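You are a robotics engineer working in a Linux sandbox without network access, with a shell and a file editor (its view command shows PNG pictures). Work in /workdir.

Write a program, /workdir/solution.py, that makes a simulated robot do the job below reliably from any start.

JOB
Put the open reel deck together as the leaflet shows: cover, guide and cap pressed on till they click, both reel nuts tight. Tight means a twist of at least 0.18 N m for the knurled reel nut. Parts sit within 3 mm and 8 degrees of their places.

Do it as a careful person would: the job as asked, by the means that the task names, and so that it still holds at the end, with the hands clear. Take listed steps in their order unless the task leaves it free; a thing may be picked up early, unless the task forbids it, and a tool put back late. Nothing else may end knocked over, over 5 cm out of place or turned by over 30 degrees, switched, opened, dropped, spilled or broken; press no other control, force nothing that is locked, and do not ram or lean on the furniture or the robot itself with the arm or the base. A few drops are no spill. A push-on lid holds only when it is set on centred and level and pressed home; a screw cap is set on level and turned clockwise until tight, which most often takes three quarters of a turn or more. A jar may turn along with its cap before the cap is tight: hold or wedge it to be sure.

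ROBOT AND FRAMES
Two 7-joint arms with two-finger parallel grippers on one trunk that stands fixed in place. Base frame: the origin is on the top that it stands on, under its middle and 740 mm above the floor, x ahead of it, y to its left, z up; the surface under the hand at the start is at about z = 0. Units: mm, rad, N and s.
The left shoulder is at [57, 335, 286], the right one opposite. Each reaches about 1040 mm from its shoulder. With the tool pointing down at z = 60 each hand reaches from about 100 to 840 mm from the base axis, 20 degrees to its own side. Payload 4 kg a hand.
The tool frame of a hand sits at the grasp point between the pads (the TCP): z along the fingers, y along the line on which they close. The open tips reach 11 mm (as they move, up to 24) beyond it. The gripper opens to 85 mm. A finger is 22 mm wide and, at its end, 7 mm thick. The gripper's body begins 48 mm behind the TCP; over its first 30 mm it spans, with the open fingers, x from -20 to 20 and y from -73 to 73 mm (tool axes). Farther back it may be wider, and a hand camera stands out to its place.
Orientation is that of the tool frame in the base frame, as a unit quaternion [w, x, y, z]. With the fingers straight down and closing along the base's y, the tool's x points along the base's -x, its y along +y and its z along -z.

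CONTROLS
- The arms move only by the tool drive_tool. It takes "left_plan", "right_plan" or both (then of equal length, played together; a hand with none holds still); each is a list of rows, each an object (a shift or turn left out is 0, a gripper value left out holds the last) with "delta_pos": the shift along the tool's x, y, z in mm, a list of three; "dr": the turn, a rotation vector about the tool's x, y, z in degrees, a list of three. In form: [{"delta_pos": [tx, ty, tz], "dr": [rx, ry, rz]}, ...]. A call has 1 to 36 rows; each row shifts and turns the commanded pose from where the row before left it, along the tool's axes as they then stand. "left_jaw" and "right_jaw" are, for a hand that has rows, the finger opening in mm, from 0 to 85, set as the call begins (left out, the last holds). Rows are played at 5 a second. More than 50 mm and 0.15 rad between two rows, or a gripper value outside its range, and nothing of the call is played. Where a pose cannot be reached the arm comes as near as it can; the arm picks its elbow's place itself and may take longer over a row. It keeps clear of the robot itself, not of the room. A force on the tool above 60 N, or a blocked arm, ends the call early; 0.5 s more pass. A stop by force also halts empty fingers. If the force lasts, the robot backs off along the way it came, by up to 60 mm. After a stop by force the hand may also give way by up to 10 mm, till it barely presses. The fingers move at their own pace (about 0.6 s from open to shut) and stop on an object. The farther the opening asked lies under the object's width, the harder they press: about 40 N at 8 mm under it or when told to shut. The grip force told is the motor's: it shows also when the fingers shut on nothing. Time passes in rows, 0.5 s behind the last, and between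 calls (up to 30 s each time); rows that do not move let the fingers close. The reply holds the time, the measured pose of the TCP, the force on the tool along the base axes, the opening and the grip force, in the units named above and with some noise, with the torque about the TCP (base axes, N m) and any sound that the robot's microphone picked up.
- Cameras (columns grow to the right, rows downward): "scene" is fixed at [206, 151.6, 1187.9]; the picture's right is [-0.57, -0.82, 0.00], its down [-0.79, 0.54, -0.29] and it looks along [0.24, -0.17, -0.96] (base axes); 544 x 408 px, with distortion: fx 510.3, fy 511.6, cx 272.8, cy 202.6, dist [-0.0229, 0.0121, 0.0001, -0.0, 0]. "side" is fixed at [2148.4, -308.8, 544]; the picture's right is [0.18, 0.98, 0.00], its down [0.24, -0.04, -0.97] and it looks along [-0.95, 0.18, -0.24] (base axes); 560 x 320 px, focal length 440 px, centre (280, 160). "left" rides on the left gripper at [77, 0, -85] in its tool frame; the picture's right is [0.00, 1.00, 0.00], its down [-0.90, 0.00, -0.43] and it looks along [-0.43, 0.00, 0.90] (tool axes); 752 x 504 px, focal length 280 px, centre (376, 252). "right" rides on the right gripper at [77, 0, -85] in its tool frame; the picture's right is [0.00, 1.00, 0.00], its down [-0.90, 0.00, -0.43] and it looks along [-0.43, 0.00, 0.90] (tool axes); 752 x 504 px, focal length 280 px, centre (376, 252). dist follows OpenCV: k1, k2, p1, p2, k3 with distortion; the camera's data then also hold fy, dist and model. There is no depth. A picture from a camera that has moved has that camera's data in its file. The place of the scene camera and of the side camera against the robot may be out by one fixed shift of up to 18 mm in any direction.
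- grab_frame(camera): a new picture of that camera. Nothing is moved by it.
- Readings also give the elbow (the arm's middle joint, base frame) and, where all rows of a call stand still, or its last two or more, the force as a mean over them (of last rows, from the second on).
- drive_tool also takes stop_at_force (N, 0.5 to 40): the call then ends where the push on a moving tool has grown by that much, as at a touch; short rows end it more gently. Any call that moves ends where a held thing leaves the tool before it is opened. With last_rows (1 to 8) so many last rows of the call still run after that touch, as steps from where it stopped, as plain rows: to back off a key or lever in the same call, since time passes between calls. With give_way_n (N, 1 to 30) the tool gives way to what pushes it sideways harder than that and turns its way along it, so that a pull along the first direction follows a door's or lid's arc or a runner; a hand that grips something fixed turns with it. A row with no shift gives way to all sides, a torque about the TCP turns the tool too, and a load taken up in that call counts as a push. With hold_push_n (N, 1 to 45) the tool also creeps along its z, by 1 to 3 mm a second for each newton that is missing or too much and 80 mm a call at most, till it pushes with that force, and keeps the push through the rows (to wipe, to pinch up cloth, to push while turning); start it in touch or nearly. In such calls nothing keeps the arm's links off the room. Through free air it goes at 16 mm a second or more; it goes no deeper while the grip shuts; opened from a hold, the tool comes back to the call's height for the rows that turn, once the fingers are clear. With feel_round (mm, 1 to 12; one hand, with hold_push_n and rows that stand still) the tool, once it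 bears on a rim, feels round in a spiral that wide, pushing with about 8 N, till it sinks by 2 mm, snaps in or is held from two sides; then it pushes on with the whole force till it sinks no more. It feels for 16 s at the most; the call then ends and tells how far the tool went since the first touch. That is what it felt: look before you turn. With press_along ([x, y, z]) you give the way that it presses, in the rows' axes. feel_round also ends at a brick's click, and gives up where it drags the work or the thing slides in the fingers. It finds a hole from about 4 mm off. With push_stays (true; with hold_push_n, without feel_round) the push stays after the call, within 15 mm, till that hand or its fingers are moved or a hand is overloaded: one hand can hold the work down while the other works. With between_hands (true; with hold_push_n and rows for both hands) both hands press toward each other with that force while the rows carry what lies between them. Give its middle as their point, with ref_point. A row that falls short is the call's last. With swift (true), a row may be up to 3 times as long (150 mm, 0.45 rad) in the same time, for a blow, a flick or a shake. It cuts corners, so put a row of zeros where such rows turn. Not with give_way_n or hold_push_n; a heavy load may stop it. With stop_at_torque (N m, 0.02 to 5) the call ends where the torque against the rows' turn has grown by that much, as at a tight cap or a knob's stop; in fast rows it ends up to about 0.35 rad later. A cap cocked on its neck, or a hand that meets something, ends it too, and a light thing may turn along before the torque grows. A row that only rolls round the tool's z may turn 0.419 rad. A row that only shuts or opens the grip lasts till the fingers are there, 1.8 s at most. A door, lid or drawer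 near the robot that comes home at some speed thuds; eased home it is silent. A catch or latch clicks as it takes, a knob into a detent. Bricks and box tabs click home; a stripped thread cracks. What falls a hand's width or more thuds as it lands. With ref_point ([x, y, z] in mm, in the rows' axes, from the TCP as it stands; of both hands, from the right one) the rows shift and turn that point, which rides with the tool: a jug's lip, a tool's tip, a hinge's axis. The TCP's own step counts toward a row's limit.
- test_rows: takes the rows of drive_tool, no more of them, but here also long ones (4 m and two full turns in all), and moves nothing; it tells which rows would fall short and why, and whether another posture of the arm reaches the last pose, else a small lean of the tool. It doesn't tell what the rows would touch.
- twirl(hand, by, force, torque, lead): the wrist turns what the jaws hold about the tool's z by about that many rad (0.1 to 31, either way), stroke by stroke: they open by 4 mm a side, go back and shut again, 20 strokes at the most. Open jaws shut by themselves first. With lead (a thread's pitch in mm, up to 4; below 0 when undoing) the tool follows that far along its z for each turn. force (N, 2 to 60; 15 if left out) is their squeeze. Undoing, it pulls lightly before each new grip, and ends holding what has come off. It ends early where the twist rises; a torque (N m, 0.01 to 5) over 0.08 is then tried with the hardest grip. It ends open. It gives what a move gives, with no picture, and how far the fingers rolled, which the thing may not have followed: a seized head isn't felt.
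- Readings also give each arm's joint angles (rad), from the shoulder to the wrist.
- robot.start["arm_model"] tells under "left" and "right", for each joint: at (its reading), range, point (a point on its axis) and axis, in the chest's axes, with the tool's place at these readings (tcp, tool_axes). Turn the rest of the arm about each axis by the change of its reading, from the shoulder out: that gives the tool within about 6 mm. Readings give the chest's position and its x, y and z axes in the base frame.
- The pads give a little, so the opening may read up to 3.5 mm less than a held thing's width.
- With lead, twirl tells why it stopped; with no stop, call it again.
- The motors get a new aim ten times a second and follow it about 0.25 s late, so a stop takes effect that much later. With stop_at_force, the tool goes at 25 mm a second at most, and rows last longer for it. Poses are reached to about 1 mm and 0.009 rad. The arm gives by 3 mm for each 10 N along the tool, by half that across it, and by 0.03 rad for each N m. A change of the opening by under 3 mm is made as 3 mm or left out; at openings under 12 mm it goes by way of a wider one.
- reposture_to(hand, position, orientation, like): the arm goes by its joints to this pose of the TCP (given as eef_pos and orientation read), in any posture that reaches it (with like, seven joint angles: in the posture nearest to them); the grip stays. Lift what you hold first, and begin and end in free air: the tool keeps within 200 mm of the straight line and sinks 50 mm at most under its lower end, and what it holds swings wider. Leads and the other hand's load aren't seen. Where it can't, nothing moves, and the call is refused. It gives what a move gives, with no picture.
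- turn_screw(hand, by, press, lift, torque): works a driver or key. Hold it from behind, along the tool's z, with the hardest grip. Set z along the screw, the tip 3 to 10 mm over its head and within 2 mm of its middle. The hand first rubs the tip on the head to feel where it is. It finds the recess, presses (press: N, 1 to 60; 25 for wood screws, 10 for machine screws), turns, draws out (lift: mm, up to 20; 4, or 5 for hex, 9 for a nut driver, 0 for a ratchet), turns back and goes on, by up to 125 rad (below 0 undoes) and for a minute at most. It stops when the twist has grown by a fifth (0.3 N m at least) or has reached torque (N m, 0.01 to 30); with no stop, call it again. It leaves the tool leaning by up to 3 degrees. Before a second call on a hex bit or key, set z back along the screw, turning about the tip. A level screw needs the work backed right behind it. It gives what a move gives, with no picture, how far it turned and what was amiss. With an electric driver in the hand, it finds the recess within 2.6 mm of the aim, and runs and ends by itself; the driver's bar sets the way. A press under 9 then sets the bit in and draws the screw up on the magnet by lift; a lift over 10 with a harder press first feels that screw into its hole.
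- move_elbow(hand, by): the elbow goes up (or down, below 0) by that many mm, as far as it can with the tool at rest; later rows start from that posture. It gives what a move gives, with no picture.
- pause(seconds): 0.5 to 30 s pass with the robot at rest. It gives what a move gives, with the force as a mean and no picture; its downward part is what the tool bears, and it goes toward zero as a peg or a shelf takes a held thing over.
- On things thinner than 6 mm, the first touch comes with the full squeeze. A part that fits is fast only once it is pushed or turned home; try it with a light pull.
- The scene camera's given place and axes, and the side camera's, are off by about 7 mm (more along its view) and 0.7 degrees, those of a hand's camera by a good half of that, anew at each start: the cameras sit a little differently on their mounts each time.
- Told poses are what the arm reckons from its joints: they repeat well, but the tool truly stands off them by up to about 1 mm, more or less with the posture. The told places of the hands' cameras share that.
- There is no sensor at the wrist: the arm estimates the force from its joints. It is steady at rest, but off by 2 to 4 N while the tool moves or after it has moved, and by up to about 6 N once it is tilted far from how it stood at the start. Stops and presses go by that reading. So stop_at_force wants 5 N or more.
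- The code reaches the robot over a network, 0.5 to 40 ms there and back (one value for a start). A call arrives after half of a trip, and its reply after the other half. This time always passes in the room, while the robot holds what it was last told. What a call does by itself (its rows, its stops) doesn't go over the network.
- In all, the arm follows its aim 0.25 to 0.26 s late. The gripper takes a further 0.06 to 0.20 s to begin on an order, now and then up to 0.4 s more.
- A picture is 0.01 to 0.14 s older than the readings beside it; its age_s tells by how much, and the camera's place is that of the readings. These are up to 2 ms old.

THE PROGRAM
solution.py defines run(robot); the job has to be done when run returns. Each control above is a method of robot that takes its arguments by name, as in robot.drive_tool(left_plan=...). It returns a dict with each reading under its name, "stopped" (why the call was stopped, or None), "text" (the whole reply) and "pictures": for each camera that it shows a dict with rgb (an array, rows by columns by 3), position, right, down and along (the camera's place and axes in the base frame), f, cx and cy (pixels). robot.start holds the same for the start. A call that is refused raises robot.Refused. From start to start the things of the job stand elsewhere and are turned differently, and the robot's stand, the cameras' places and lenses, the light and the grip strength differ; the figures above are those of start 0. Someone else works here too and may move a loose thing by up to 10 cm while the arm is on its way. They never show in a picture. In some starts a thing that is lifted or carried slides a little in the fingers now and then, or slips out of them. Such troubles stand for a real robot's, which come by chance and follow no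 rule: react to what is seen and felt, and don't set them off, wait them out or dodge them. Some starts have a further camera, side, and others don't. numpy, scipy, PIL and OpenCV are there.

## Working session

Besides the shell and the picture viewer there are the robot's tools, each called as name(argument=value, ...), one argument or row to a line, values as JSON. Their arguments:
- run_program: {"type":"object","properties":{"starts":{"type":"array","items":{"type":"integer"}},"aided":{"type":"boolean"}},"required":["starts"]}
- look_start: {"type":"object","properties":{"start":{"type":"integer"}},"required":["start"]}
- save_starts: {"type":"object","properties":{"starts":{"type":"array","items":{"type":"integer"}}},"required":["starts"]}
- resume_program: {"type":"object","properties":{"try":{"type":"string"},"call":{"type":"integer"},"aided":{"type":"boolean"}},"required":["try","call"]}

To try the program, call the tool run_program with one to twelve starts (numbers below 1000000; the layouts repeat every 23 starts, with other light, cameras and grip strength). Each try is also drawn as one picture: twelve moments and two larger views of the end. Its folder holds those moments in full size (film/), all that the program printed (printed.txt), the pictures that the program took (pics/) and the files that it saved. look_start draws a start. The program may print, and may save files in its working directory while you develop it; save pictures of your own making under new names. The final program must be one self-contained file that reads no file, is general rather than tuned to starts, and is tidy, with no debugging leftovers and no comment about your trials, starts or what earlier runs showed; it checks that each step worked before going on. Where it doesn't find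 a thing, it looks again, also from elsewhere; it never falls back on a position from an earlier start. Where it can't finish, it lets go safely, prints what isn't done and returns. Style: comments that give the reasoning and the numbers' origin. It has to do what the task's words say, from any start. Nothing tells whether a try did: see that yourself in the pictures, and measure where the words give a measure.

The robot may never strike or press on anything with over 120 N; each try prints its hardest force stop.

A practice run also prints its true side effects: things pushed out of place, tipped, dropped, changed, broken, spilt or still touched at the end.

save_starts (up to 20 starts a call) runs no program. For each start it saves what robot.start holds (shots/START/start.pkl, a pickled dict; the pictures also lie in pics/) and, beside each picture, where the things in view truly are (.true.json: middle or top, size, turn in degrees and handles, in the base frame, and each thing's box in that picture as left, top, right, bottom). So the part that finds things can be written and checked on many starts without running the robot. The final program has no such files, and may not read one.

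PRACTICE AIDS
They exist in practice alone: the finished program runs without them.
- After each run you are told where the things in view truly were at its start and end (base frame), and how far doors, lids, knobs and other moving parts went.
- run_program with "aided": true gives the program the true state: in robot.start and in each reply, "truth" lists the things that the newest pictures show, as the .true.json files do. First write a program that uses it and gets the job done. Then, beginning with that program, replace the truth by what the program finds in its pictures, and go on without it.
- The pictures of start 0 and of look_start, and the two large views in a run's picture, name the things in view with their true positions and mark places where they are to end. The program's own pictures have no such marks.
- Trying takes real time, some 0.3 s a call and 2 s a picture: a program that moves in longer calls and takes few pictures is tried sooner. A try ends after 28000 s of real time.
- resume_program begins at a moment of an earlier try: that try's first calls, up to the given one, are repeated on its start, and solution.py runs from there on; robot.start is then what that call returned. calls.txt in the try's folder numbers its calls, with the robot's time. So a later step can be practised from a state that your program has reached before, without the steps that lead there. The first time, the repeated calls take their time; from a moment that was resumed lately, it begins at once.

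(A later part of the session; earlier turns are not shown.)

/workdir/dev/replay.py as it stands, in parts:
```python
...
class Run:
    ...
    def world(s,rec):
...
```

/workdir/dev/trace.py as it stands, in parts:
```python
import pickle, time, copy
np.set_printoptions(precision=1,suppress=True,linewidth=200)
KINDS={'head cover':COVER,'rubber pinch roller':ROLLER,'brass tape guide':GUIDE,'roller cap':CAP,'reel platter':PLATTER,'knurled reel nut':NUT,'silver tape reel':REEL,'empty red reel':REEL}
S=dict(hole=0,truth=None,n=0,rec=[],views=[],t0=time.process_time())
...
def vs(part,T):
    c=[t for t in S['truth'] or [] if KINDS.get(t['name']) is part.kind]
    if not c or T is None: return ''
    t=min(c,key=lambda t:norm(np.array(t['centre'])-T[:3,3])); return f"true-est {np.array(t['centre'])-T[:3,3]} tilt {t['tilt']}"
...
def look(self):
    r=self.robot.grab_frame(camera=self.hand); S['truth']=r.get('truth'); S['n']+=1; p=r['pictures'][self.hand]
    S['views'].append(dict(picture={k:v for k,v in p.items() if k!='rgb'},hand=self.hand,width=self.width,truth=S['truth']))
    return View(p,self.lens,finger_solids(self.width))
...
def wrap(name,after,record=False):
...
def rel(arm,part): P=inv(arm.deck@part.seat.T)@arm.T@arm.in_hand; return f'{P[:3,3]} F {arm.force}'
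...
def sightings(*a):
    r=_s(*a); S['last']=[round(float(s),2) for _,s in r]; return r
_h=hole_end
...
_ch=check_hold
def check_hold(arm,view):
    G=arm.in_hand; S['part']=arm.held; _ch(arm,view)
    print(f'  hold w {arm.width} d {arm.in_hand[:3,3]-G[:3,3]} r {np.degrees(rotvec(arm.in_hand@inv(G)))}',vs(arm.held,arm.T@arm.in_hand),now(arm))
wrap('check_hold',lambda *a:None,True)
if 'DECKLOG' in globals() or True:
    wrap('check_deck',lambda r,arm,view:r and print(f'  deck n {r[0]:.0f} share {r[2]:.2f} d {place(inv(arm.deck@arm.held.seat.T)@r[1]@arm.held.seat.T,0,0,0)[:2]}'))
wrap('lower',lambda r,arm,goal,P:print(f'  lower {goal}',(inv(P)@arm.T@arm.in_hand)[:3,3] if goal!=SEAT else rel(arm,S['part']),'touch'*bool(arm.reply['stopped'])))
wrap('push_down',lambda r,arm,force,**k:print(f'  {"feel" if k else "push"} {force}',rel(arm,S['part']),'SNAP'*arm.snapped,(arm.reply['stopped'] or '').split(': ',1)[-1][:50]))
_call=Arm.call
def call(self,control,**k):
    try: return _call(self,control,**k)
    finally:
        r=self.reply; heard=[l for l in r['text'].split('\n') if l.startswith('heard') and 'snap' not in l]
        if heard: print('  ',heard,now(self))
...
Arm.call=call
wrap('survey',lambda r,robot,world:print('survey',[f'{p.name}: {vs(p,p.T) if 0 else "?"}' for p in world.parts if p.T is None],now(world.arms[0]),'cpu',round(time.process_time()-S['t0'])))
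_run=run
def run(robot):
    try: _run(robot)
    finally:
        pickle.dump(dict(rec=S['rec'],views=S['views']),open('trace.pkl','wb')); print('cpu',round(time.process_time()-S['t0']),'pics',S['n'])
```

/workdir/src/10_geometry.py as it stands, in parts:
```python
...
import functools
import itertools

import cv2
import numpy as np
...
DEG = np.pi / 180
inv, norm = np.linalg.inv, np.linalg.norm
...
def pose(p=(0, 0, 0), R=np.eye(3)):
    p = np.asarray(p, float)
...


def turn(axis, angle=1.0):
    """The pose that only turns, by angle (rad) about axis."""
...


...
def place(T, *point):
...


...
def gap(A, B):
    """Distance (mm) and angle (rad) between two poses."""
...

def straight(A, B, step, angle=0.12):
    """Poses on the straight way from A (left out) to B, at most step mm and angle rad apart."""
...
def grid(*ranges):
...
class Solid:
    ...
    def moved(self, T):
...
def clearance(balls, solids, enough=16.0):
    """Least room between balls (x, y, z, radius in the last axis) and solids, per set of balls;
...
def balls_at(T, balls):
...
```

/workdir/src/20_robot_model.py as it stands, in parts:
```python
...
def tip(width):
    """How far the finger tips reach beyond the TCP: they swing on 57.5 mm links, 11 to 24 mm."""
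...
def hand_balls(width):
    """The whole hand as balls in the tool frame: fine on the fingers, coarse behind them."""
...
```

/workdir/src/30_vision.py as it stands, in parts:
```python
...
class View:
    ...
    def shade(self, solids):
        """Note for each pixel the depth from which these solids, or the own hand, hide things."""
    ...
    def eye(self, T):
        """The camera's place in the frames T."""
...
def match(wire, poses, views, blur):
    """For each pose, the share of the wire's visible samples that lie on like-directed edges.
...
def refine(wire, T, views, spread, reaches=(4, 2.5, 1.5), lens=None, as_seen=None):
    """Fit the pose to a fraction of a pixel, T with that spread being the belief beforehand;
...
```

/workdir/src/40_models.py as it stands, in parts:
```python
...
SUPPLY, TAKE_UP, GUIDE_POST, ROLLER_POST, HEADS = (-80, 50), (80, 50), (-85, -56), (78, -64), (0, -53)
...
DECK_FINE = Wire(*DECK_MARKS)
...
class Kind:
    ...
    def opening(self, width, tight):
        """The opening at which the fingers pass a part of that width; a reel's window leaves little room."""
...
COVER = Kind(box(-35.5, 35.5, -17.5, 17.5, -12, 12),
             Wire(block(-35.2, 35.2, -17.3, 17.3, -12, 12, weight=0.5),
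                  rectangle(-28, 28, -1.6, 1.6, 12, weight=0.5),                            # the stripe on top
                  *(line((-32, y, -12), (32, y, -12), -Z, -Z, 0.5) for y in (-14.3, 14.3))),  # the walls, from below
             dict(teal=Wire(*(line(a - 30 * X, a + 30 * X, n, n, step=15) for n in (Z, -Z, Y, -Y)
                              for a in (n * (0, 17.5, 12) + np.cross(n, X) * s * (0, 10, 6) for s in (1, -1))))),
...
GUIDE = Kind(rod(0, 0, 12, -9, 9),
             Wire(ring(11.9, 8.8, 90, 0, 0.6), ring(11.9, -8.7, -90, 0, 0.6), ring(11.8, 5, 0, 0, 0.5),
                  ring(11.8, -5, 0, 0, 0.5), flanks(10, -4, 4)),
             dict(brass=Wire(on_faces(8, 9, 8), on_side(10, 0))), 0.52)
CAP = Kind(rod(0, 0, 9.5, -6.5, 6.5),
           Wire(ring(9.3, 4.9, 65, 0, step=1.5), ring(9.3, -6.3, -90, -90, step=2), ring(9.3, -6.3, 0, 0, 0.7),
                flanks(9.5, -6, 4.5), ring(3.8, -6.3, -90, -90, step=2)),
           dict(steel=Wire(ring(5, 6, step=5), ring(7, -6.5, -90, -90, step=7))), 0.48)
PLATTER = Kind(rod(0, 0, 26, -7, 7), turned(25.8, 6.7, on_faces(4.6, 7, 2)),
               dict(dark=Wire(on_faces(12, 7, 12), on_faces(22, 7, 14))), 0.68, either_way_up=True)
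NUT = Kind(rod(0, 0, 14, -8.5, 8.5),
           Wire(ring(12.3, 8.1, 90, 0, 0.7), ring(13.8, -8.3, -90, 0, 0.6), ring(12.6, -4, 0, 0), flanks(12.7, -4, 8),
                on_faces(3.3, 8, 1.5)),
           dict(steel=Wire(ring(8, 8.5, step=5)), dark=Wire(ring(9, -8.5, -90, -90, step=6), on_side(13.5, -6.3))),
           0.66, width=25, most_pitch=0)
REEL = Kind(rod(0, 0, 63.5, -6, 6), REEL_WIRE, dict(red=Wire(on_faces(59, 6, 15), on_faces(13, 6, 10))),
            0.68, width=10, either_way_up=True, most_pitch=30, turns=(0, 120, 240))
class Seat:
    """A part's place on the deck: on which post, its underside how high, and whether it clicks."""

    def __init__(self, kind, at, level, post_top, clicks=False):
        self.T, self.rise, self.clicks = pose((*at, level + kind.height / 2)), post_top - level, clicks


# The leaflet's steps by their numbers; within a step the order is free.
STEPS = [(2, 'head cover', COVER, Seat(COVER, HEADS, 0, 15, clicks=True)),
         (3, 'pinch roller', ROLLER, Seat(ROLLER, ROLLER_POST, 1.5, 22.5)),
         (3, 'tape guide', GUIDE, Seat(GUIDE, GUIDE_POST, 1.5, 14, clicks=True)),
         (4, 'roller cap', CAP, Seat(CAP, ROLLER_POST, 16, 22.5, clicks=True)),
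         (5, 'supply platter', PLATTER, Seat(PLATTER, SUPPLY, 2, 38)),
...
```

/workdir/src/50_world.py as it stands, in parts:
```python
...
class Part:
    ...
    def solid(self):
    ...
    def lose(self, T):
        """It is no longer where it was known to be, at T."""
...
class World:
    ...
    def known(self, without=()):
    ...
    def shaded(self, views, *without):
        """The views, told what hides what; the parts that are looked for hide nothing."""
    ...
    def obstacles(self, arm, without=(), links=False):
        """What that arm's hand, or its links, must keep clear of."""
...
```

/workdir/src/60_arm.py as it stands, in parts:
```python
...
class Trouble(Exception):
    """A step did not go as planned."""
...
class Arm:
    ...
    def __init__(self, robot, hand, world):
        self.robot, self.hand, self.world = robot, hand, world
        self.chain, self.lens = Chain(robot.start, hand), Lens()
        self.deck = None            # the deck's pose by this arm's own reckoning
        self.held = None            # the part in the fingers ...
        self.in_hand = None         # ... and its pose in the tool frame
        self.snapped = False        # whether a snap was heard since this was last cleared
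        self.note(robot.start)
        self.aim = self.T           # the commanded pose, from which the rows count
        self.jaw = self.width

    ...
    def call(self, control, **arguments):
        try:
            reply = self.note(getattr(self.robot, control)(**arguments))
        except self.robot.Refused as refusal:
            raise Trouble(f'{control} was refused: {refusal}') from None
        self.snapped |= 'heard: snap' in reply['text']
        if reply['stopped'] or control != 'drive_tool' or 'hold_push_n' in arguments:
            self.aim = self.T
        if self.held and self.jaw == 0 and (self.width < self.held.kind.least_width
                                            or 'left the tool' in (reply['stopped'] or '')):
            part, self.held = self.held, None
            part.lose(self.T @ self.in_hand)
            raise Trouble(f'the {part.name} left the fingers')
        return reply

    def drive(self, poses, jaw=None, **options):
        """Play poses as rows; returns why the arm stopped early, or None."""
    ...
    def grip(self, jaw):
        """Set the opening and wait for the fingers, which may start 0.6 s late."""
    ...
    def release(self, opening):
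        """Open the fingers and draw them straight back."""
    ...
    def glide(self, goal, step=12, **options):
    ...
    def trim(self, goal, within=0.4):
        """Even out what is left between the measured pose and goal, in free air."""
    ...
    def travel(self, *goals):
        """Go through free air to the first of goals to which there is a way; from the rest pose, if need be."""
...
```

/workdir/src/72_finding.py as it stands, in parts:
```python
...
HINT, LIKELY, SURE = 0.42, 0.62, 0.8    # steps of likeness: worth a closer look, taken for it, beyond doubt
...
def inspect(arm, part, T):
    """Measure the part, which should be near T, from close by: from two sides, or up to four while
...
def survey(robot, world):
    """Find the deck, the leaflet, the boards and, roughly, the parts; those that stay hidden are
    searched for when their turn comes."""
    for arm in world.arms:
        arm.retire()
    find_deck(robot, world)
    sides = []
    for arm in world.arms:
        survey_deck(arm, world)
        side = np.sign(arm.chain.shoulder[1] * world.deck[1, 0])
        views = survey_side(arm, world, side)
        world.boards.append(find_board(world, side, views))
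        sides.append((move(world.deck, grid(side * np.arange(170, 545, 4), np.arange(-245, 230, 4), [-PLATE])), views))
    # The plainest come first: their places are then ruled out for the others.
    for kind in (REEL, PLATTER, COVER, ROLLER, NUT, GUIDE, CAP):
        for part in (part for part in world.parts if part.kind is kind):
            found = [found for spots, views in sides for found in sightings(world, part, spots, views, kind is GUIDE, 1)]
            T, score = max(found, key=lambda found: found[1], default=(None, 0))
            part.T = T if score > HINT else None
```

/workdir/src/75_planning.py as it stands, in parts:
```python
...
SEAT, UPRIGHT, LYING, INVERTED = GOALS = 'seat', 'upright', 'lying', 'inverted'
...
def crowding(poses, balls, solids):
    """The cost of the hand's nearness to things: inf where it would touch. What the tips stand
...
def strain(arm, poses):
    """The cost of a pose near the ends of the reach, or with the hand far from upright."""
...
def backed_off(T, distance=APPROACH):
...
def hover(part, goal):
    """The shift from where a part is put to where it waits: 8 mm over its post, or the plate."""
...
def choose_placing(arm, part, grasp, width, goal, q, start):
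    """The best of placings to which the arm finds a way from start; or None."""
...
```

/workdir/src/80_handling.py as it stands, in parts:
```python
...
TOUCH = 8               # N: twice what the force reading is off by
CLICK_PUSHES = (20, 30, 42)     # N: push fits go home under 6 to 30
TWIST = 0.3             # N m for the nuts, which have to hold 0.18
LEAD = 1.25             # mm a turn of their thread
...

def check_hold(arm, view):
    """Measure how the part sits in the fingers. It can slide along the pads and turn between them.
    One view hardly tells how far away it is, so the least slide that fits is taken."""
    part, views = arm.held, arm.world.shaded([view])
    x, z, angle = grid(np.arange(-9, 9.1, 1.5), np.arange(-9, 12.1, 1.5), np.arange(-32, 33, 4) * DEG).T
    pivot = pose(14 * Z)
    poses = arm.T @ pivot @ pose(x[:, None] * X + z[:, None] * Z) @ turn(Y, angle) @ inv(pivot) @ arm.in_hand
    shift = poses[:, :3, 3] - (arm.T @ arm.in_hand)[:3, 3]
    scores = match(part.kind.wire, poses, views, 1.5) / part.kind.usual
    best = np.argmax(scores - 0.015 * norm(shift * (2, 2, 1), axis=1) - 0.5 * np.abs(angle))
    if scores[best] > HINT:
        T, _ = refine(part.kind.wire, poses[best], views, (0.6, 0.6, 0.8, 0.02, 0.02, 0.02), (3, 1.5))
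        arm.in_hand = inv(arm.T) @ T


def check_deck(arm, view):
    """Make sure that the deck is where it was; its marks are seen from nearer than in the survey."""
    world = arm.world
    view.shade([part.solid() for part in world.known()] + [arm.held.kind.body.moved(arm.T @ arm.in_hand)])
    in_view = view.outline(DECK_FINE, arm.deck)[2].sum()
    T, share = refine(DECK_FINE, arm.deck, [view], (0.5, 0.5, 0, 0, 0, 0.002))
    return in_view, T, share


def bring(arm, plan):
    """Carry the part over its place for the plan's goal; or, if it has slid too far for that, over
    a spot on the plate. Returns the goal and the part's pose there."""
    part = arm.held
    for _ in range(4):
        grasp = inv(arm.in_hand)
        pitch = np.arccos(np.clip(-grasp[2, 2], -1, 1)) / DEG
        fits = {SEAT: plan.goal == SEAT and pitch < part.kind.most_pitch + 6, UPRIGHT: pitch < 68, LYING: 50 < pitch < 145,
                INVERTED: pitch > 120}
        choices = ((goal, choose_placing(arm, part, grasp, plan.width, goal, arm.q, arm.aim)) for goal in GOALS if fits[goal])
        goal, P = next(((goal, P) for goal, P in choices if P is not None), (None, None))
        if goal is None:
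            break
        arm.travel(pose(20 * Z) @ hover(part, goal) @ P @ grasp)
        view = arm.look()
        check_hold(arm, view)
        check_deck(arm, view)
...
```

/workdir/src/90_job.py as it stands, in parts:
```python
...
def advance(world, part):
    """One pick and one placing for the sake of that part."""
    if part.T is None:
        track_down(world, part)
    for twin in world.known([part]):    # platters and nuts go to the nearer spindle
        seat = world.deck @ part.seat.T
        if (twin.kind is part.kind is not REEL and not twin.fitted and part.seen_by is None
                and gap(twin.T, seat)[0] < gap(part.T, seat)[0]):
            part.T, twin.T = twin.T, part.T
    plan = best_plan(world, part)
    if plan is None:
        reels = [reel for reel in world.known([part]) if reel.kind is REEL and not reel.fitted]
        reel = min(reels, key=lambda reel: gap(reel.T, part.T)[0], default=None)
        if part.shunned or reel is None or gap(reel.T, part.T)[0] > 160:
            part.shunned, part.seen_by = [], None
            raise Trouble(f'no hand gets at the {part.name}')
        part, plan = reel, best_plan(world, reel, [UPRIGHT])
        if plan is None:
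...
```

```bash
cd /workdir; ls v | tail -40; ls runs/015_start3 runs/015_start20; cat runs/015_start20/printed.txt | head -120
```

```text
a.png
b.png
m0.png
m1.png
m2.png
m3.png
runs/015_start20:
calls.txt
film
film.png
pics
printed.txt
solution.py
trace.pkl

runs/015_start3:
calls.txt
film
film.png
pics
printed.txt
solution.py
trace.pkl
survey [] t82 #20 cpu 66
  inspect l head cover True [np.float64(1.1)] n2 shift 1.8 tilt 12  true-est [-0.8 -0.8 -0.2] tilt 12 t172 #22
head cover: left seat pitch 0 w 71/85 cost 2
  hold w 71.2 d [ 0.9 -0.2  0. ] r [ 0.4  4.6 -0.2] true-est [-0.2 -0.4 -0.4] tilt 5 t198 #24
  deck n 121 share 0.98 d [-0.3  0.1]
  hold w 71.2 d [-1.3  0.1  1.1] r [ 0.5 -0.4  0.2] true-est [ 0.5 -0.2  0.8] tilt 1 t203 #25
  deck n 101 share 0.81 d [-0.1  0.2]
  lower upright [-0.8 -0.2 -0.5] 
  inspect l head cover True [np.float64(1.08)] n2 shift 1.3 tilt 0  true-est [-0.6 -0.5  0.2] tilt 0 t220 #27
head cover: left seat pitch 0 w 35/51 cost 0
  hold w 34.8 d [ 1.3 -0.5 -0.7] r [-0.   0.2 -0.1] true-est [-1.   0.2 -0.3] tilt 0 t245 #29
  deck n 114 share 0.94 d [-0.   0.1]
  lower seat [-0.8  0.1  1.6] F [ 1.5 -0.4  1.7] touch
  push 20 [-1.1  0.1  1.4] F [-2.3  3.2 19.9]  
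  push 30 [-0.5  0.1  0.7] F [-7.2  6.4 31.1] SNAP 
  inspect l head cover True [np.float64(1.19)] n2 shift 0.2 tilt 0  true-est [-0.2 -0.1 -0.1] tilt 0 t268 #31
  inspect l pinch roller True [np.float64(1.05)] n2 shift 0.7 tilt 0  true-est [-0.9 -0.1  0.4] tilt 0 t277 #33
pinch roller: left seat pitch 0 w 26/42 cost 3
  hold w 25.6 d [-0.  -0.4  0.3] r [ 0. -0.  0.] true-est [-0.5 -0.7  0.7] tilt 0 t301 #35
  deck n 94 share 0.97 d [-0.3  0.1]
  lower seat [-0.2 -0.1 -0.3] F [ 1.5 -1.3  1.3] touch
  inspect l pinch roller True [np.float64(0.94)] n2 shift 1.1 tilt 0  true-est [-0.1 -0.5 -0.4] tilt 0 t319 #37
  inspect r tape guide True [np.float64(1.05)] n4 shift 1.0 tilt 90 hole -0.8 true-est [-0.6  0.4  0.1] tilt 90 t350 #41
tape guide: right lying pitch 90 w 24/40 cost 20
tape guide: left None
tape guide: right lying pitch 90 w 24/40 cost 20
  hold w 23.6 d [-0.1  0.3  0.2] r [-0.  -0.1 -0.1] true-est [-0.2  0.4 -0.1] tilt 90 t385 #43
  deck n 78 share 0.94 d [ 0.6 -0.1]
  lower lying [-0.7  0.3 -0.1] 
  inspect r tape guide True [np.float64(0.97)] n2 shift 1.4 tilt 90 hole 0.6 true-est [-1.   0.5  0.3] tilt 90 t401 #45
tape guide: right upright pitch 60 w 24/40 cost 15
  hold w 23.6 d [-1.8  0.2  1.3] r [ 0.1 -0.2  0.1] true-est [ 0.  -1.1  2.8] tilt 0 t425 #47
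  deck n 69 share 0.55 d [ 0.3 -0.2]
  lower upright [-0.5  0.3  0.8] 
  inspect r tape guide True [np.float64(1.27)] n2 shift 1.0 tilt 0 hole -1.3 true-est [-0.7  0.3  0.1] tilt 0 t445 #49
tape guide: right seat pitch 0 w 24/40 cost 1
  hold w 23.6 d [0.  0.1 0.3] r [0.1 0.  0. ] true-est [-1.1 -0.5  0.1] tilt 0 t463 #51
  deck n 103 share 0.95 d [-0. -0.]
  lower seat [-0.1 -0.2  2.3] F [ 1.3 -1.9  1. ] touch
  push 20 [ 0.3 -0.1  1.3] F [-5.9 -5.5 19.1] SNAP 
  inspect r tape guide True [np.float64(1.24)] n2 shift 0.4 tilt 0 hole -1.3 true-est [-0.9  0.6  0.3] tilt 0 t483 #53
  inspect l roller cap False [np.float64(0.36)] n4 true-est [ 378.5 -398.4    4.4] tilt 0 t517 #57
the roller cap is not where it was; trying again
  inspect l roller cap False [np.float64(0.57)] n4 true-est [ 456.2 -456.7   -2.6] tilt 0 t561 #63
  inspect l roller cap False [np.float64(0.41)] n3 true-est [ 446.1 -446.3   -3.2] tilt 0 t578 #66
  inspect l roller cap False [np.float64(0.55)] n4 true-est [ 448.8 -467.5    7.2] tilt 0 t606 #70
  inspect l roller cap False [np.float64(0.31)] n4 true-est [ 420.3 -425.4   -2.5] tilt 0 t650 #76
  inspect l roller cap False [np.float64(0.42)] n3 true-est [ 409.8 -553.5    6. ] tilt 0 t674 #79
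  inspect l roller cap False [np.float64(0.34)] n2 true-est [ 414.8 -541.4    6.6] tilt 0 t682 #81
  inspect l roller cap False [np.float64(0.5)] n4 true-est [ 558.5 -424.1    6.6] tilt 0 t722 #87
  inspect l roller cap False [np.float64(0.49)] n4 true-est [ 411.7 -415.2   -2.1] tilt 0 t746 #91
  inspect l roller cap False [np.float64(0.52)] n4 true-est [ 434.1 -437.1   -2.2] tilt 0 t791 #95
  inspect l roller cap False [np.float64(0.62)] n4 true-est [ 319.5 -163.2  -62. ] tilt 0 t843 #101
  inspect l roller cap False [np.float64(0.41)] n4 true-est [ 362.9 -320.4    3.6] tilt 0 t881 #105
  inspect l roller cap False [np.float64(0.33)] n4 true-est [ 319.8 -409.7    6.2] tilt 0 t909 #109
  inspect l roller cap False [np.float64(0.6)] n4 true-est [ 378.9 -293.6    5.6] tilt 0 t941 #115
  inspect l roller cap False [np.float64(0.61)] n4 true-est [ 392.1 -256.   -61.5] tilt 0 t972 #119
  inspect l roller cap False [np.float64(0.35)] n4 true-est [ 409.6 -286.2    7.7] tilt 0 t1011 #123
  inspect l roller cap False [np.float64(0.37)] n4 true-est [ 392.2 -669.4    6.7] tilt 0 t1044 #129
  inspect l roller cap False [np.float64(0.22)] n2 true-est [ 421.5 -623.1    7.2] tilt 0 t1052 #131
  inspect l roller cap False [np.float64(0.4)] n4 true-est [ 411.5 -628.6    6. ] tilt 0 t1070 #135
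  inspect l roller cap False [np.float64(0.18)] n2 true-est [ 229.5 -425.3    5.8] tilt 0 t1088 #139
  inspect l roller cap False [np.float64(0.37)] n2 true-est [ 220.9 -421.1    7.2] tilt 0 t1096 #141
  inspect l roller cap False [np.float64(0.27)] n2 true-est [ 253.7 -421.9    6.4] tilt 0 t1103 #143
  inspect l roller cap False [np.float64(0.48)] n4 true-est [ 572.  -695.8    6. ] tilt 0 t1133 #149
  inspect l roller cap False [np.float64(0.4)] n4 true-est [ 570.1 -707.     6.2] tilt 0 t1156 #153
  inspect l roller cap False [np.float64(0.29)] n2 true-est [ 584.3 -708.6    5.6] tilt 0 t1164 #155
  inspect l roller cap False [np.float64(0.33)] n2 true-est [ 214.4 -391.5    6.4] tilt 0 t1186 #159
  inspect l roller cap False [np.float64(0.29)] n4 true-est [ 226.3 -298.8    6.9] tilt 0 t1205 #163
  inspect l roller cap False [np.float64(0.46)] n4 true-est [ 179.6 -267.7    5.8] tilt 0 t1227 #167
  inspect l roller cap True [np.float64(0.89)] n2 shift 12.3 tilt 90 hole -0.7 true-est [ 738.7 -545.7    6.3] tilt 0 t1257 #171
roller cap: left None
roller cap: right None
no hand gets at the roller cap; trying again
  inspect l roller cap True [np.float64(0.84)] n2 shift 12.8 tilt 90 hole -0.6 true-est [ 751.5 -546.9    6.1] tilt 0 t1275 #173
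roller cap: left lying pitch 135 w 19/35 cost 24
roller cap: right None
roller cap: left lying pitch 135 w 19/35 cost 24
  last look False [0. 0. 0.] true-est [ 751.5 -546.9    6.1] tilt 0 t1290 #174
  inspect l roller cap True [np.float64(0.89)] n2 shift 6.1 tilt 90 hole -0.6 true-est [ 755.5 -551.5    6. ] tilt 0 t1302 #176
the roller cap has been moved; trying again
roller cap: left upright pitch 45 w 19/35 cost 19
roller cap: right None
roller cap: left upright pitch 45 w 19/35 cost 19
  last look False [0. 0. 0.] true-est [ 755.5 -551.5    6. ] tilt 0 t1325 #177
  inspect l roller cap True [np.float64(0.85)] n2 shift 7.9 tilt 90 hole -0.6 true-est [ 757.8 -543.9    6.3] tilt 0 t1337 #179
the roller cap has been moved; trying again
roller cap: left None
roller cap: right None
no hand gets at the roller cap; trying again
  inspect l roller cap True [np.float64(0.91)] n2 shift 6.1 tilt 90 hole -0.6 true-est [ 762.5 -547.6    6.2] tilt 0 t1362 #181
roller cap: left upright pitch 45 w 19/35 cost 20
roller cap: right None
roller cap: left upright pitch 45 w 19/35 cost 20
  last look False [0. 0. 0.] true-est [ 762.5 -547.6    6.2] tilt 0 t1383 #182
  inspect l roller cap False [np.float64(0.38)] n4 true-est [ 762.5 -547.6    6.2] tilt 0 t1415 #186
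the roller cap has been moved; trying again
  inspect l roller cap True [np.float64(0.87)] n4 shift 2.7 tilt 90 hole -1.3 true-est [ 779.7 -456.1    7.5] tilt 0 t1472 #192
roller cap: left None
roller cap: right None
no hand gets at the roller cap; trying again
  inspect l roller cap True [np.float64(0.93)] n2 shift 2.0 tilt 90 hole -0.9 true-est [ 780.7 -454.8    6.4] tilt 0 t1504 #194
roller cap: left None
roller cap: right None
no hand gets at the roller cap; trying again
  inspect l roller cap True [np.float64(0.89)] n2 shift 1.0 tilt 90 hole -1.4 true-est [ 781.5 -454.6    5.8] tilt 0 t1538 #196
roller cap: left None
roller cap: right None
no hand gets at the roller cap; trying again
  inspect l roller cap True [np.float64(0.94)] n2 shift 0.4 tilt 90 hole -1.3 true-est [ 781.3 -454.8    6.1] tilt 0 t1573 #198
roller cap: left None
roller cap: right None
no hand gets at the roller cap; trying again
the roller cap could not be fitted
Not done: roller cap, supply platter, take-up platter, silver reel, red reel, supply nut, take-up nut
cpu 202 pics 198
```

View /workdir/start0/pics/000_scene.png

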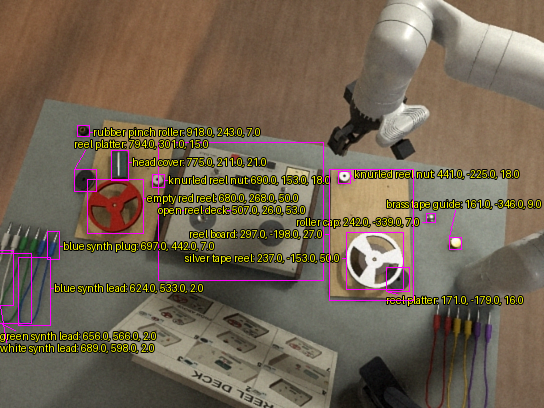

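```bash
cd /workdir; grep -h -n "heard" -r runs/*/printed.txt | sed 's/t[0-9]* #[0-9]*//' | sed 's/^[0-9]*: *//' | cut -c1-100 | sort | uniq -c | sort -rn | head -20; cat runs/015_start3/printed.txt | cut -c1-170 | head -70; head -30 runs/015_start3/calls.txt | cut -c1-200
```

```text
      1 push 30: part [ -0.1 -52.9  10.7] tilt [0.2 0.3] F [-8.5  8.4 28.7] T [-0.04, 0.3, -0.21] w 34.8 t 1
      1 push 30: part [  0.9 -51.6  10.5] tilt [-0.  -0.5] F [-10.6  12.2  29.5] w 70.8 t 159 |  | ['heard: 
      1 push 20: part [ 77.7 -65.5  23.2] tilt [-0.5  0.6] F [-4.3 -6.4 19. ] w 18.9 t 278 |  | ['heard: sna
      1 ['heard: thud'] 
      1 ['heard: pop'] 
survey [] t89 #20 cpu 66
  inspect l head cover True [np.float64(1.15)] n2 shift 0.3 tilt 0  true-est [-0.1 -0.2 -0.1] tilt 0 t180 #22
head cover: left upright pitch 45 w 35/51 cost 11
   ['heard: thud'] t203 #23
the head cover left the fingers; trying again
  inspect l head cover True [np.float64(1.13)] n2 shift 0.6 tilt 15  true-est [ 0.3 -0.   0.7] tilt 16 t230 #27
head cover: left seat pitch 15 w 71/85 cost 2
  hold w 72.4 d [-0.2 -0.1  0. ] r [ 0.4 -0.  -0.2] true-est [ 0.1  0.1 -0.7] tilt 4 t258 #29
  deck n 132 share 0.92 d [ 0.1 -0.5]
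  lower seat [-0.4 -0.8  3.3] F [ 2.  -1.8 -0.7] touch
  feel 10 [ 0.7 -1.2  2.6] F [-6.3 -4.3  5.8]  
  push 20 [ 0.7 -1.3  2.3] F [-10.   -1.   19.9]  
  push 30 [ 0.2 -2.6 -1.9] F [-14.   -0.6  28.6] SNAP 
   ['heard: pop'] t291 #29
  inspect l head cover True [np.float64(0.83)] n2 shift 5.6 tilt 0  true-est [ 0.  -0.1  1.4] tilt 6 t298 #31
head cover: left seat pitch 0 w 35/51 cost 2
  hold w 35.2 d [-1.4 -0.3  1. ] r [-0.1  5.   0.6] true-est [-0.1 -0.8  0.6] tilt 6 t322 #33
  deck n 66 share 0.94 d [ 0.3 -0.1]
  hold w 35.2 d [ 0.2  0.2 -0.4] r [-0.1  0.4 -0.1] true-est [ 0.6 -0.3  0. ] tilt 1 t324 #34
  deck n 69 share 0.90 d [ 0.3 -0. ]
  lower seat [ 0.1 -0.8  1.2] F [-1.2  0.5  5.1] 
  push 20 [ 0.2 -0.4  0.1] F [-6.2  5.5 17.8] SNAP 
  inspect l head cover True [np.float64(1.14)] n2 shift 0.6 tilt 0  true-est [0.4 0.3 0.5] tilt 0 t348 #36
  inspect l pinch roller True [np.float64(0.9)] n2 shift 0.8 tilt 36  true-est [-0.2 -0.3  0.1] tilt 38 t357 #38
pinch roller: left seat pitch 0 w 26/42 cost 3
the pinch roller left the fingers; trying again
  inspect l pinch roller True [np.float64(1.05)] n2 shift 0.7 tilt 0  true-est [-0.1  0.1  0.5] tilt 0 t397 #43
pinch roller: left seat pitch 0 w 26/42 cost 3
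  hold w 25.2 d [-0.  -0.2 -1.2] r [-0.1  0.2 -0. ] true-est [-0.1 -0.1 -0. ] tilt 0 t423 #45
  deck n 82 share 0.96 d [-0.1 -0.1]
  lower seat [-0.2  0.1  0.5] F [-1.5  1.8  3.9] 
  inspect l pinch roller True [np.float64(0.9)] n2 shift 0.5 tilt 0  true-est [ 0.5 -0.6  0.4] tilt 0 t441 #47
  inspect r tape guide True [np.float64(0.93)] n2 shift 0.6 tilt 0 hole -1.3 true-est [-0.2  1.  -0.2] tilt 0 t456 #49
tape guide: right seat pitch 0 w 24/40 cost 1
  hold w 23.6 d [-1.4  0.6  1.5] r [0.1 0.1 0. ] true-est [0.7 1.3 0.8] tilt 1 t477 #51
  deck n 113 share 0.96 d [ 0.5 -0.4]
  lower seat [-0.4  0.4 10.9] F [-1.9  0.2 -1. ] touch
  feel 10 [-1.1 -0.3  0.4] F [-4.3 11.   8.1]  
  push 20 [-1.  -0.2 -0.5] F [-6.8  9.2 17.3] SNAP 
  inspect r tape guide True [np.float64(1.16)] n2 shift 0.3 tilt 0 hole 1.2 true-est [0.6 0.9 0.2] tilt 0 t514 #53
  inspect r roller cap True [np.float64(0.92)] n2 shift 0.8 tilt 0 hole -2.0 true-est [ 0.1  0.6 -0. ] tilt 0 t524 #55
roller cap: right seat pitch 0 w 19/35 cost 4
  hold w 18.8 d [0.1 0.1 1.5] r [ 0.  -0.1  0. ] true-est [ 1.  -0.9  2. ] tilt 0 t554 #57
  deck n 112 share 0.96 d [-0.5  0.3]
  lower seat [ 0.7 -0.3  5.5] F [ 0.3 -1.1  1.8] touch
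  feel 10 [0.4 8.7 3.9] F [-2.  -2.5  7.3]  
the roller cap does not go onto its post; trying again
  hold w 18.8 d [ 0.3 -0.  -0.7] r [ 0. -8. -0.] true-est [ 1.2 -0.6  1.1] tilt 6 t576 #58
  deck n 114 share 0.96 d [-0.3  0.5]
  hold w 18.8 d [-0.1  0.2 -1.8] r [ 0.2 12.4  0. ] true-est [-0.1  0.6 -0.8] tilt 14 t585 #59
  deck n 78 share 0.90 d [0.1 0.4]
  hold w 18.8 d [ 0.9 -0.3  0.4] r [-0.1 -3.7  0. ] true-est [-0.   0.4 -0.2] tilt 2 t592 #60
  deck n 105 share 0.94 d [-0.4  0.2]
  lower seat [ 0.5 -0.1  7.3] F [-3.1  0.2  2.3] touch
  feel 10 [0.1 1.2 0.3] F [-0.6 -0.5  2.7] SNAP it sank and bears again, or is held from two sides
  inspect r roller cap True [np.float64(0.85)] n2 shift 0.3 tilt 0 hole -1.5 true-est [-0.3  1.3  0.7] tilt 0 t613 #62
  inspect l supply platter True [np.float64(1.05)] n2 shift 0.8 tilt 0  true-est [ 0.5 -0.5  0.5] tilt 0 t630 #64
supply platter: left seat pitch 0 w 52/68 cost 3
the supply platter left the fingers; trying again
  inspect r supply platter False [np.float64(0.29)] n3 true-est [ 68.1 115.7  65.9] tilt 53 t681 #70
  inspect r supply platter False [np.float64(0.39)] n2 true-est [ 48.2 138.6  65.7] tilt 53 t690 #72
  inspect r supply platter True [np.float64(0.83)] n2 shift 9.1 tilt 66  true-est [94.8 81.7 64.3] tilt 53 t697 #74
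supply platter: right upright pitch 60 w 52/68 cost 13
  last look False [0. 0. 0.] true-est [94.8 81.7 64.3] tilt 53 t709 #75
  inspect r supply platter False [np.float64(0.29)] n2 true-est [94.8 81.7 64.3] tilt 53 t730 #77
the supply platter has been moved; trying again
  inspect r supply platter False [np.float64(0.24)] n2 true-est [117.7  30.5  65.3] tilt 53 t746 #81
  inspect r supply platter False [np.float64(0.26)] n2 true-est [ 96.4 -27.   65.5] tilt 53 t763 #85
  inspect r supply platter False [np.float64(0.37)] n4 true-est [ 2.   0.4 15.9] tilt 53 t802 #93
  inspect r supply platter False [np.float64(0.26)] n2 true-est [ 59.8 163.4  57.2] tilt 53 t821 #97
1 7.8 s drive_tool
2 9.1 s drive_tool
3 16.9 s drive_tool
4 18.2 s drive_tool
5 18.4 s grab_frame
6 25.0 s drive_tool
7 25.1 s grab_frame
8 29.1 s drive_tool
9 29.1 s grab_frame
10 36.9 s drive_tool
11 37.6 s drive_tool
12 37.7 s grab_frame
13 42.3 s drive_tool
14 42.3 s grab_frame
15 47.1 s drive_tool
16 47.1 s grab_frame
17 55.0 s drive_tool
18 61.9 s drive_tool
19 61.9 s grab_frame
20 68.1 s drive_tool
21 68.2 s grab_frame
22 73.1 s drive_tool
23 73.1 s grab_frame
24 76.1 s drive_tool
25 76.2 s grab_frame
26 79.4 s drive_tool
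27 79.4 s grab_frame
28 82.2 s drive_tool
29 82.2 s grab_frame
30 89.2 s drive_tool
```

```bash
cd /workdir; python3 - <<'EOF'
import re
def sub(path,a,b,count=1):
    s=open(path).read(); assert a in s,(path,a); open(path,'w').write(s.replace(a,b,count))
sub('src/40_models.py','''    """A part's place on the deck: on which post, its underside how high, and whether it clicks."""

    def __init__(self, kind, at, level, post_top, clicks=False):
        self.T, self.rise, self.clicks = pose((*at, level + kind.height / 2)), post_top - level, clicks
''','''    """A part's place on the deck: on which post, its underside how high, and whether it clicks.
    Less than entered above that, it is on the post rather than on its tip: a push fit begins to
    bear 1 to 3 mm up, and a nut 6 mm up, where the thread begins."""

    def __init__(self, kind, at, level, post_top, entered=8.0, clicks=False):
        self.T, self.rise = pose((*at, level + kind.height / 2)), post_top - level
        self.entered, self.clicks = entered, clicks
''')
sub('src/40_models.py','Seat(COVER, HEADS, 0, 15, clicks=True)','Seat(COVER, HEADS, 0, 15, 5, clicks=True)')
sub('src/40_models.py','Seat(GUIDE, GUIDE_POST, 1.5, 14, clicks=True)','Seat(GUIDE, GUIDE_POST, 1.5, 14, 6, clicks=True)')
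sub('src/40_models.py','Seat(CAP, ROLLER_POST, 16, 22.5, clicks=True)','Seat(CAP, ROLLER_POST, 16, 22.5, 3.5, clicks=True)')
sub('src/60_arm.py','''        self.snapped |= 'heard: snap' in reply['text']
''','''        for sound in re.findall('snap|pop', ''.join(re.findall('heard:.*', reply['text']))):
            self.snapped = sound == 'snap'
''')
sub('src/60_arm.py',"# whether a snap was heard since this was last cleared","# whether a push fit was heard to snap on, and not to pop off again")
sub('src/10_geometry.py','import itertools\n','import itertools\nimport re\n')
s=open('src/80_handling.py').read()
a=s.index('def check_hold'); 
s=s[:a]+'''def check_hold(arm, view):
    """Measure how the part sits in the fingers. It can slide along the pads and turn between them.
    One view hardly tells how far away it is, so the least slide that fits is taken; and one of
    under 2 mm and 3 degrees is as likely the picture's error as the grip's."""
    part, views = arm.held, arm.world.shaded([view])
    x, z, angle = grid(np.arange(-9, 9.1, 1.5), np.arange(-9, 12.1, 1.5), np.arange(-32, 33, 4) * DEG).T
    pivot = pose(14 * Z)
    poses = arm.T @ pivot @ pose(x[:, None] * X + z[:, None] * Z) @ turn(Y, angle) @ inv(pivot) @ arm.in_hand
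    shift = poses[:, :3, 3] - (arm.T @ arm.in_hand)[:3, 3]
    scores = match(part.kind.wire, poses, views, 1.5) / part.kind.usual
    best = np.argmax(scores - 0.02 * norm(shift * (2, 2, 1), axis=1) - 12 * np.abs(angle) / part.kind.body.half[0])
    if scores[best] > HINT:
        T, _ = refine(part.kind.wire, poses[best], views, (0.3, 0.3, 0.6, 0.02, 0.02, 0.02), (3, 1.5))
        if part.kind is REEL or not np.less(gap(T, arm.T @ arm.in_hand), (2, 3 * DEG)).all():
            arm.in_hand = inv(arm.T) @ T


def check_deck(arm, view):
    """Measure the deck once more: its marks are seen from nearer than in the survey, and in the
    posture that counts. Returns the correction."""
    view.shade([part.solid() for part in arm.world.known()] + [arm.held.kind.body.moved(arm.T @ arm.in_hand)])
    T, share = refine(DECK_FINE, arm.deck, [view], (0.5, 0.5, 0, 0, 0, 0.002))
    return T @ inv(arm.deck) if share > 0.6 else np.eye(4)


def bring(arm, plan):
    """Carry the part over its place for the plan's goal; or, if it has slid too far for that, over
    a spot on the plate. Returns the goal and the part's pose there."""
    part = arm.held
    for _ in range(4):
        grasp = inv(arm.in_hand)
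        pitch = np.arccos(np.clip(-grasp[2, 2], -1, 1)) / DEG
        fits = {SEAT: plan.goal == SEAT and pitch < part.kind.most_pitch + 6, UPRIGHT: pitch < 68, LYING: 50 < pitch < 145,
                INVERTED: pitch > 120}
        choices = ((goal, choose_placing(arm, part, grasp, plan.width, goal, arm.q, arm.aim)) for goal in GOALS if fits[goal])
        goal, P = next(((goal, P) for goal, P in choices if P is not None), (None, None))
        if goal is None:
            break
        arm.travel(pose(20 * Z) @ hover(part, goal) @ P @ grasp)
        view = arm.look()
        check_hold(arm, view)
        if np.less(gap(inv(grasp), arm.in_hand), (3, 4 * DEG)).all():
            return goal, check_deck(arm, view) @ P
    raise Trouble(f'there is no way to put the {part.name} down')


def lower(arm, goal, P):
    """Lower the part from its waiting place to the pose P and 4 mm on, till it touches."""
    over = hover(arm.held, goal) @ P @ inv(arm.in_hand)
    arm.drive(straight(arm.aim, over, 8) + [over] * 2)
    arm.trim(over, 0.3)
    arm.glide(pose(-4 * Z * (goal == SEAT)) @ P @ inv(arm.in_hand), 2, stop_at_force=TOUCH)


def push_down(arm, force, **options):
    arm.drive([arm.aim] * 8, hold_push_n=force, press_along=(-arm.aim[2, :3]).tolist(), **options)


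def press_home(arm, forces):
    """Push ever harder till the snap is heard."""
    for force in forces:
        if not arm.snapped:
            push_down(arm, force)


def tighten(arm):
    """Screw the nut down till it takes TWIST; its thread is 5 turns long."""
    for _ in range(5):
        stopped = arm.call('twirl', hand=arm.hand, by=20, lead=LEAD, torque=TWIST, force=15)['stopped']
        if stopped:
            return 'nothing' not in stopped
    return False


def put_on(arm, P):
    """Get the held part onto its post, feeling round for it if it lands on the tip."""
    part = arm.held

    def on_post():
        return arm.snapped or (arm.T @ arm.in_hand)[2, 3] - P[2, 3] < part.seat.entered
    arm.snapped = False
    lower(arm, SEAT, P)
    if not on_post() and part.kind is not REEL:
        push_down(arm, 10, feel_round=3)
    if not on_post():
        arm.glide(hover(part, SEAT) @ P @ inv(arm.in_hand), 5)
        raise Trouble(f'the {part.name} does not go onto its post')


def press_from_above(arm, part):
    """Press a push fit home with the shut finger tips, should it have slid in the grip instead."""
    on_top = part.T @ pose(part.kind.height / 2 * Z) @ turn(Z, np.arange(0, 360, 30) * DEG) @ turn(Y, np.pi) @ pose(-tip(0) * Z)
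    cost = strain(arm, on_top) + crowding(on_top, hand_balls(0), arm.world.obstacles(arm, [part]))
    arm.grip(0)
    arm.travel(*(backed_off(on_top[i], 25) for i in np.argsort(cost) if np.isfinite(cost[i])))
    arm.glide(backed_off(arm.aim, -27), 3, stop_at_force=TOUCH)
    press_home(arm, CLICK_PUSHES[1:])
    arm.glide(backed_off(arm.aim))


def is_seated(arm, part):
    """Whether the part, as last measured, is well within the 3 mm and 8 degrees of its place."""
    seat = inv(arm.deck @ part.seat.T) @ part.T
    return norm(seat[:3, 3]) < 2.5 and seat[2, 2] > np.cos(6 * DEG)


def deliver(arm, plan):
    """Bring the held part to its seat or to a spot on the plate, let go, and see where it is."""
    part = arm.held
    goal, P = bring(arm, plan)
    fast = True
    if goal != SEAT:
        lower(arm, goal, P)
    else:
        put_on(arm, P)
        if part.seat.clicks:
            press_home(arm, CLICK_PUSHES[:2])
        elif part.kind is NUT:
            arm.held = None
            fast = tighten(arm)
    wide, tight = (part.kind.opening(plan.width, tight) for tight in (False, True))
    has_room = clearance(balls_at(arm.T, hand_balls(wide)), arm.world.obstacles(arm, [part])) > 1
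    arm.release(wide if has_room else tight)
    part.T = P
    if not inspect(arm, part, P):
        part.lose(P)
    elif goal == SEAT:
        if part.seat.clicks and not arm.snapped and gap(part.T, P)[0] < part.seat.entered:
            press_from_above(arm, part)
            inspect(arm, part, P)
        part.fitted = fast and (arm.snapped or not part.seat.clicks) and is_seated(arm, part)
'''
open('src/80_handling.py','w').write(s)
sub('src/90_job.py','''    for twin in world.known([part]):    # platters and nuts go to the nearer spindle
        seat = world.deck @ part.seat.T
        if (twin.kind is part.kind is not REEL and not twin.fitted and part.seen_by is None
                and gap(twin.T, seat)[0] < gap(part.T, seat)[0]):
            part.T, twin.T = twin.T, part.T
''','')
sub('src/72_finding.py','''            part.T = T if score > HINT else None
''','''            part.T = T if score > HINT else None
    for kind in (PLATTER, NUT):     # of two alike, the one farther left goes to the supply spindle
        supply, take_up = (part for part in world.parts if part.kind is kind)
        if take_up.T is not None and (supply.T - take_up.T)[:3, 3] @ world.deck[:3, 0] > 0:
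            supply.T, take_up.T = take_up.T, supply.T
''')
s=open('dev/trace.py').read()
s=s.replace("np.set_printoptions(","""import builtins
LOG=open('log.txt','w')
def print(*a,**k):
    builtins.print(*a,file=LOG,flush=True)
    if len(a)==1 and not str(a[0]).startswith(' '): builtins.print(*a)
np.set_printoptions(""",1)
a=s.index("if 'DECKLOG'"); b=s.index("wrap('lower'")
s=s[:a]+"wrap('check_deck',lambda r,arm,view:print(f'  deck d {place(inv(arm.deck@arm.held.seat.T)@r@arm.deck@arm.held.seat.T,0,0,0)[:2]}'))\n"+s[b:]
s=s.replace("""rel(arm,S['part']),'SNAP'*arm.snapped,(arm.reply['stopped'] or '').split(': ',1)[-1][:50]""","""rel(arm,S['part']),'SNAP'*arm.snapped,(arm.reply['stopped'] or '')[:200]""")
s=s.replace("print('survey',[f'{p.name}: {vs(p,p.T) if 0 else \"?\"}' for p in world.parts if p.T is None]","print('survey missing',[p.name for p in world.parts if p.T is None]")
s=s.replace("print('cpu',round(time.process_time()-S['t0']),'pics',S['n'])","print(f\"cpu {round(time.process_time()-S['t0'])} pics {S['n']}\")")
s=s.replace("dict(rec=S['rec'],views=S['views'])","dict(rec=S['rec'],views=S['views'],start={k:v for k,v in robot.start.items() if k!='pictures'})")
s=s.replace("S['last']=[round(float(s),2) for _,s in r]","S['last']=[float(round(float(s),2)) for _,s in r]")
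open('dev/trace.py','w').write(s)
EOF
sed -n 1,14p dev/trace.py; python3 dev/build.py dev/trace.py; cat dev/fake.py dev/dry.py | head -60
```

```text
import pickle, time, copy
import builtins
LOG=open('log.txt','w')
def print(*a,**k):
    builtins.print(*a,file=LOG,flush=True)
    if len(a)==1 and not str(a[0]).startswith(' '): builtins.print(*a)
np.set_printoptions(precision=1,suppress=True,linewidth=200)
KINDS={'head cover':COVER,'rubber pinch roller':ROLLER,'brass tape guide':GUIDE,'roller cap':CAP,'reel platter':PLATTER,'knurled reel nut':NUT,'silver tape reel':REEL,'empty red reel':REEL}
S=dict(hole=0,truth=None,n=0,rec=[],views=[],t0=time.process_time())
def tilt(T): return round(np.degrees(np.arccos(np.clip(T[2,2],-1,1))))
def vs(part,T):
    c=[t for t in S['truth'] or [] if KINDS.get(t['name']) is part.kind]
    if not c or T is None: return ''
    t=min(c,key=lambda t:norm(np.array(t['centre'])-T[:3,3])); return f"true-est {np.array(t['centre'])-T[:3,3]} tilt {t['tilt']}"
1860 lines
"""kinematic stand-in for the robot"""
class Fake:
    class Refused(Exception): pass
    def __init__(s,n):
        s.start=pickle.load(open(f'/workdir/shots/{n}/start.pkl','rb')); s.K={h:Chain(s.start,h) for h in ('left','right')}
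        s.q={h:np.array(s.start[h+'_joint angles']) for h in s.K}; s.w={h:85. for h in s.K}; s.n=0; s.rows=0; s.hold={h:0 for h in s.K}
        s.cmd={h:s.K[h].forward(s.q[h])[0] for h in s.K}; s.rep=0; s.start=s.out(); s.maxq3=0
    def out(s):
        o=dict(s.start); o['stopped']=None; s.n+=1
        for h in s.K:
            T=s.K[h].forward(s.q[h])[0]; x,y,z,w=Rotation.from_matrix(T[:3,:3]).as_quat()
            o[h+'_eef_pos']=T[:3,3]; o[h+'_orientation']=[w,x,y,z]; o[h+'_joint angles']=s.q[h]; o[h+'_width']=max(s.w[h],s.hold[h])
        return o
    def drive_tool(s,**k):
        for h in s.K:
            if h+'_jaw' in k: s.w[h]=k[h+'_jaw']
            assert len(k.get(h+'_plan',[]))<=36
            for r in k.get(h+'_plan',[]):
                d=np.array(r.get('delta_pos',[0,0,0])); a=np.array(r.get('dr',[0,0,0]))*DEG; s.rows+=1
                assert norm(d)<=50 and norm(a)<=0.15,(d,a)
                s.cmd[h]=s.cmd[h]@pose(d)@turn(a); q=s.K[h].solve(s.cmd[h],s.q[h])
                if q is None: print('   fake: row falls short',h,s.cmd[h][:3,3],s.q[h])
                else: s.q[h]=q; s.maxq3=max(s.maxq3,abs(swivel(s.K[h],q)))
        return s.out()
    def reposture_to(s,hand,position,orientation,like=None):
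        s.q[hand]=np.array(like); s.cmd[hand]=s.K[hand].forward(s.q[hand])[0]; s.rep+=1; return s.out()
def swivel(C,q):
    _,P,_=C.forward(q); a=unit(P[5]-P[1]); e=P[3]-P[1]; side=unit(np.cross(Z,a)); return np.degrees(np.arctan2(e@side,e@np.cross(a,side)))
# dry run: kinematic stand-in for the robot, prints the lowest points
import sys
src=open('solution.py').read(); exec(src)
np.set_printoptions(precision=2,suppress=True,linewidth=200)
class Fake:
    class Refused(Exception): pass
    def __init__(s,n):
        s.start=pickle.load(open(f'shots/{n}/start.pkl','rb')); s.K={h:Kin(s.start,h) for h in ('left','right')}; s.q={h:np.array(s.start[h+'_joint angles']) for h in s.K}
    def out(s):
        o=dict(s.start)
        for h in s.K:
            p,R,P,A=s.K[h].fk(s.q[h]); o[h+'_eef_pos']=p; o[h+'_orientation']=R_quat(R); o[h+'_joint angles']=s.q[h].round(2).tolist()+[('E',P[3].round().tolist(),'W',P[5].round().tolist())]
        return o
    def drive_tool(s,**k):
        for h in s.K:
            p,R,_,_=s.K[h].fk(s.q[h])
            for r in k.get(h+'_plan',[]):
                p=p+R@np.array(r.get('delta_pos',[0,0,0])); R=R@rotv(np.radians(r.get('dr',[0,0,0]))); s.q[h],e=s.K[h].ik(p,R,s.q[h],m=0)
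        return s.out()
    def reposture_to(s,hand,position,orientation,like=None): s.q[hand]=np.array(like); return s.out()
    def grab_frame(s,camera): return s.out()
import os; f=Fake(int(sys.argv[1])); os.chdir('/tmp'); run(f)
```

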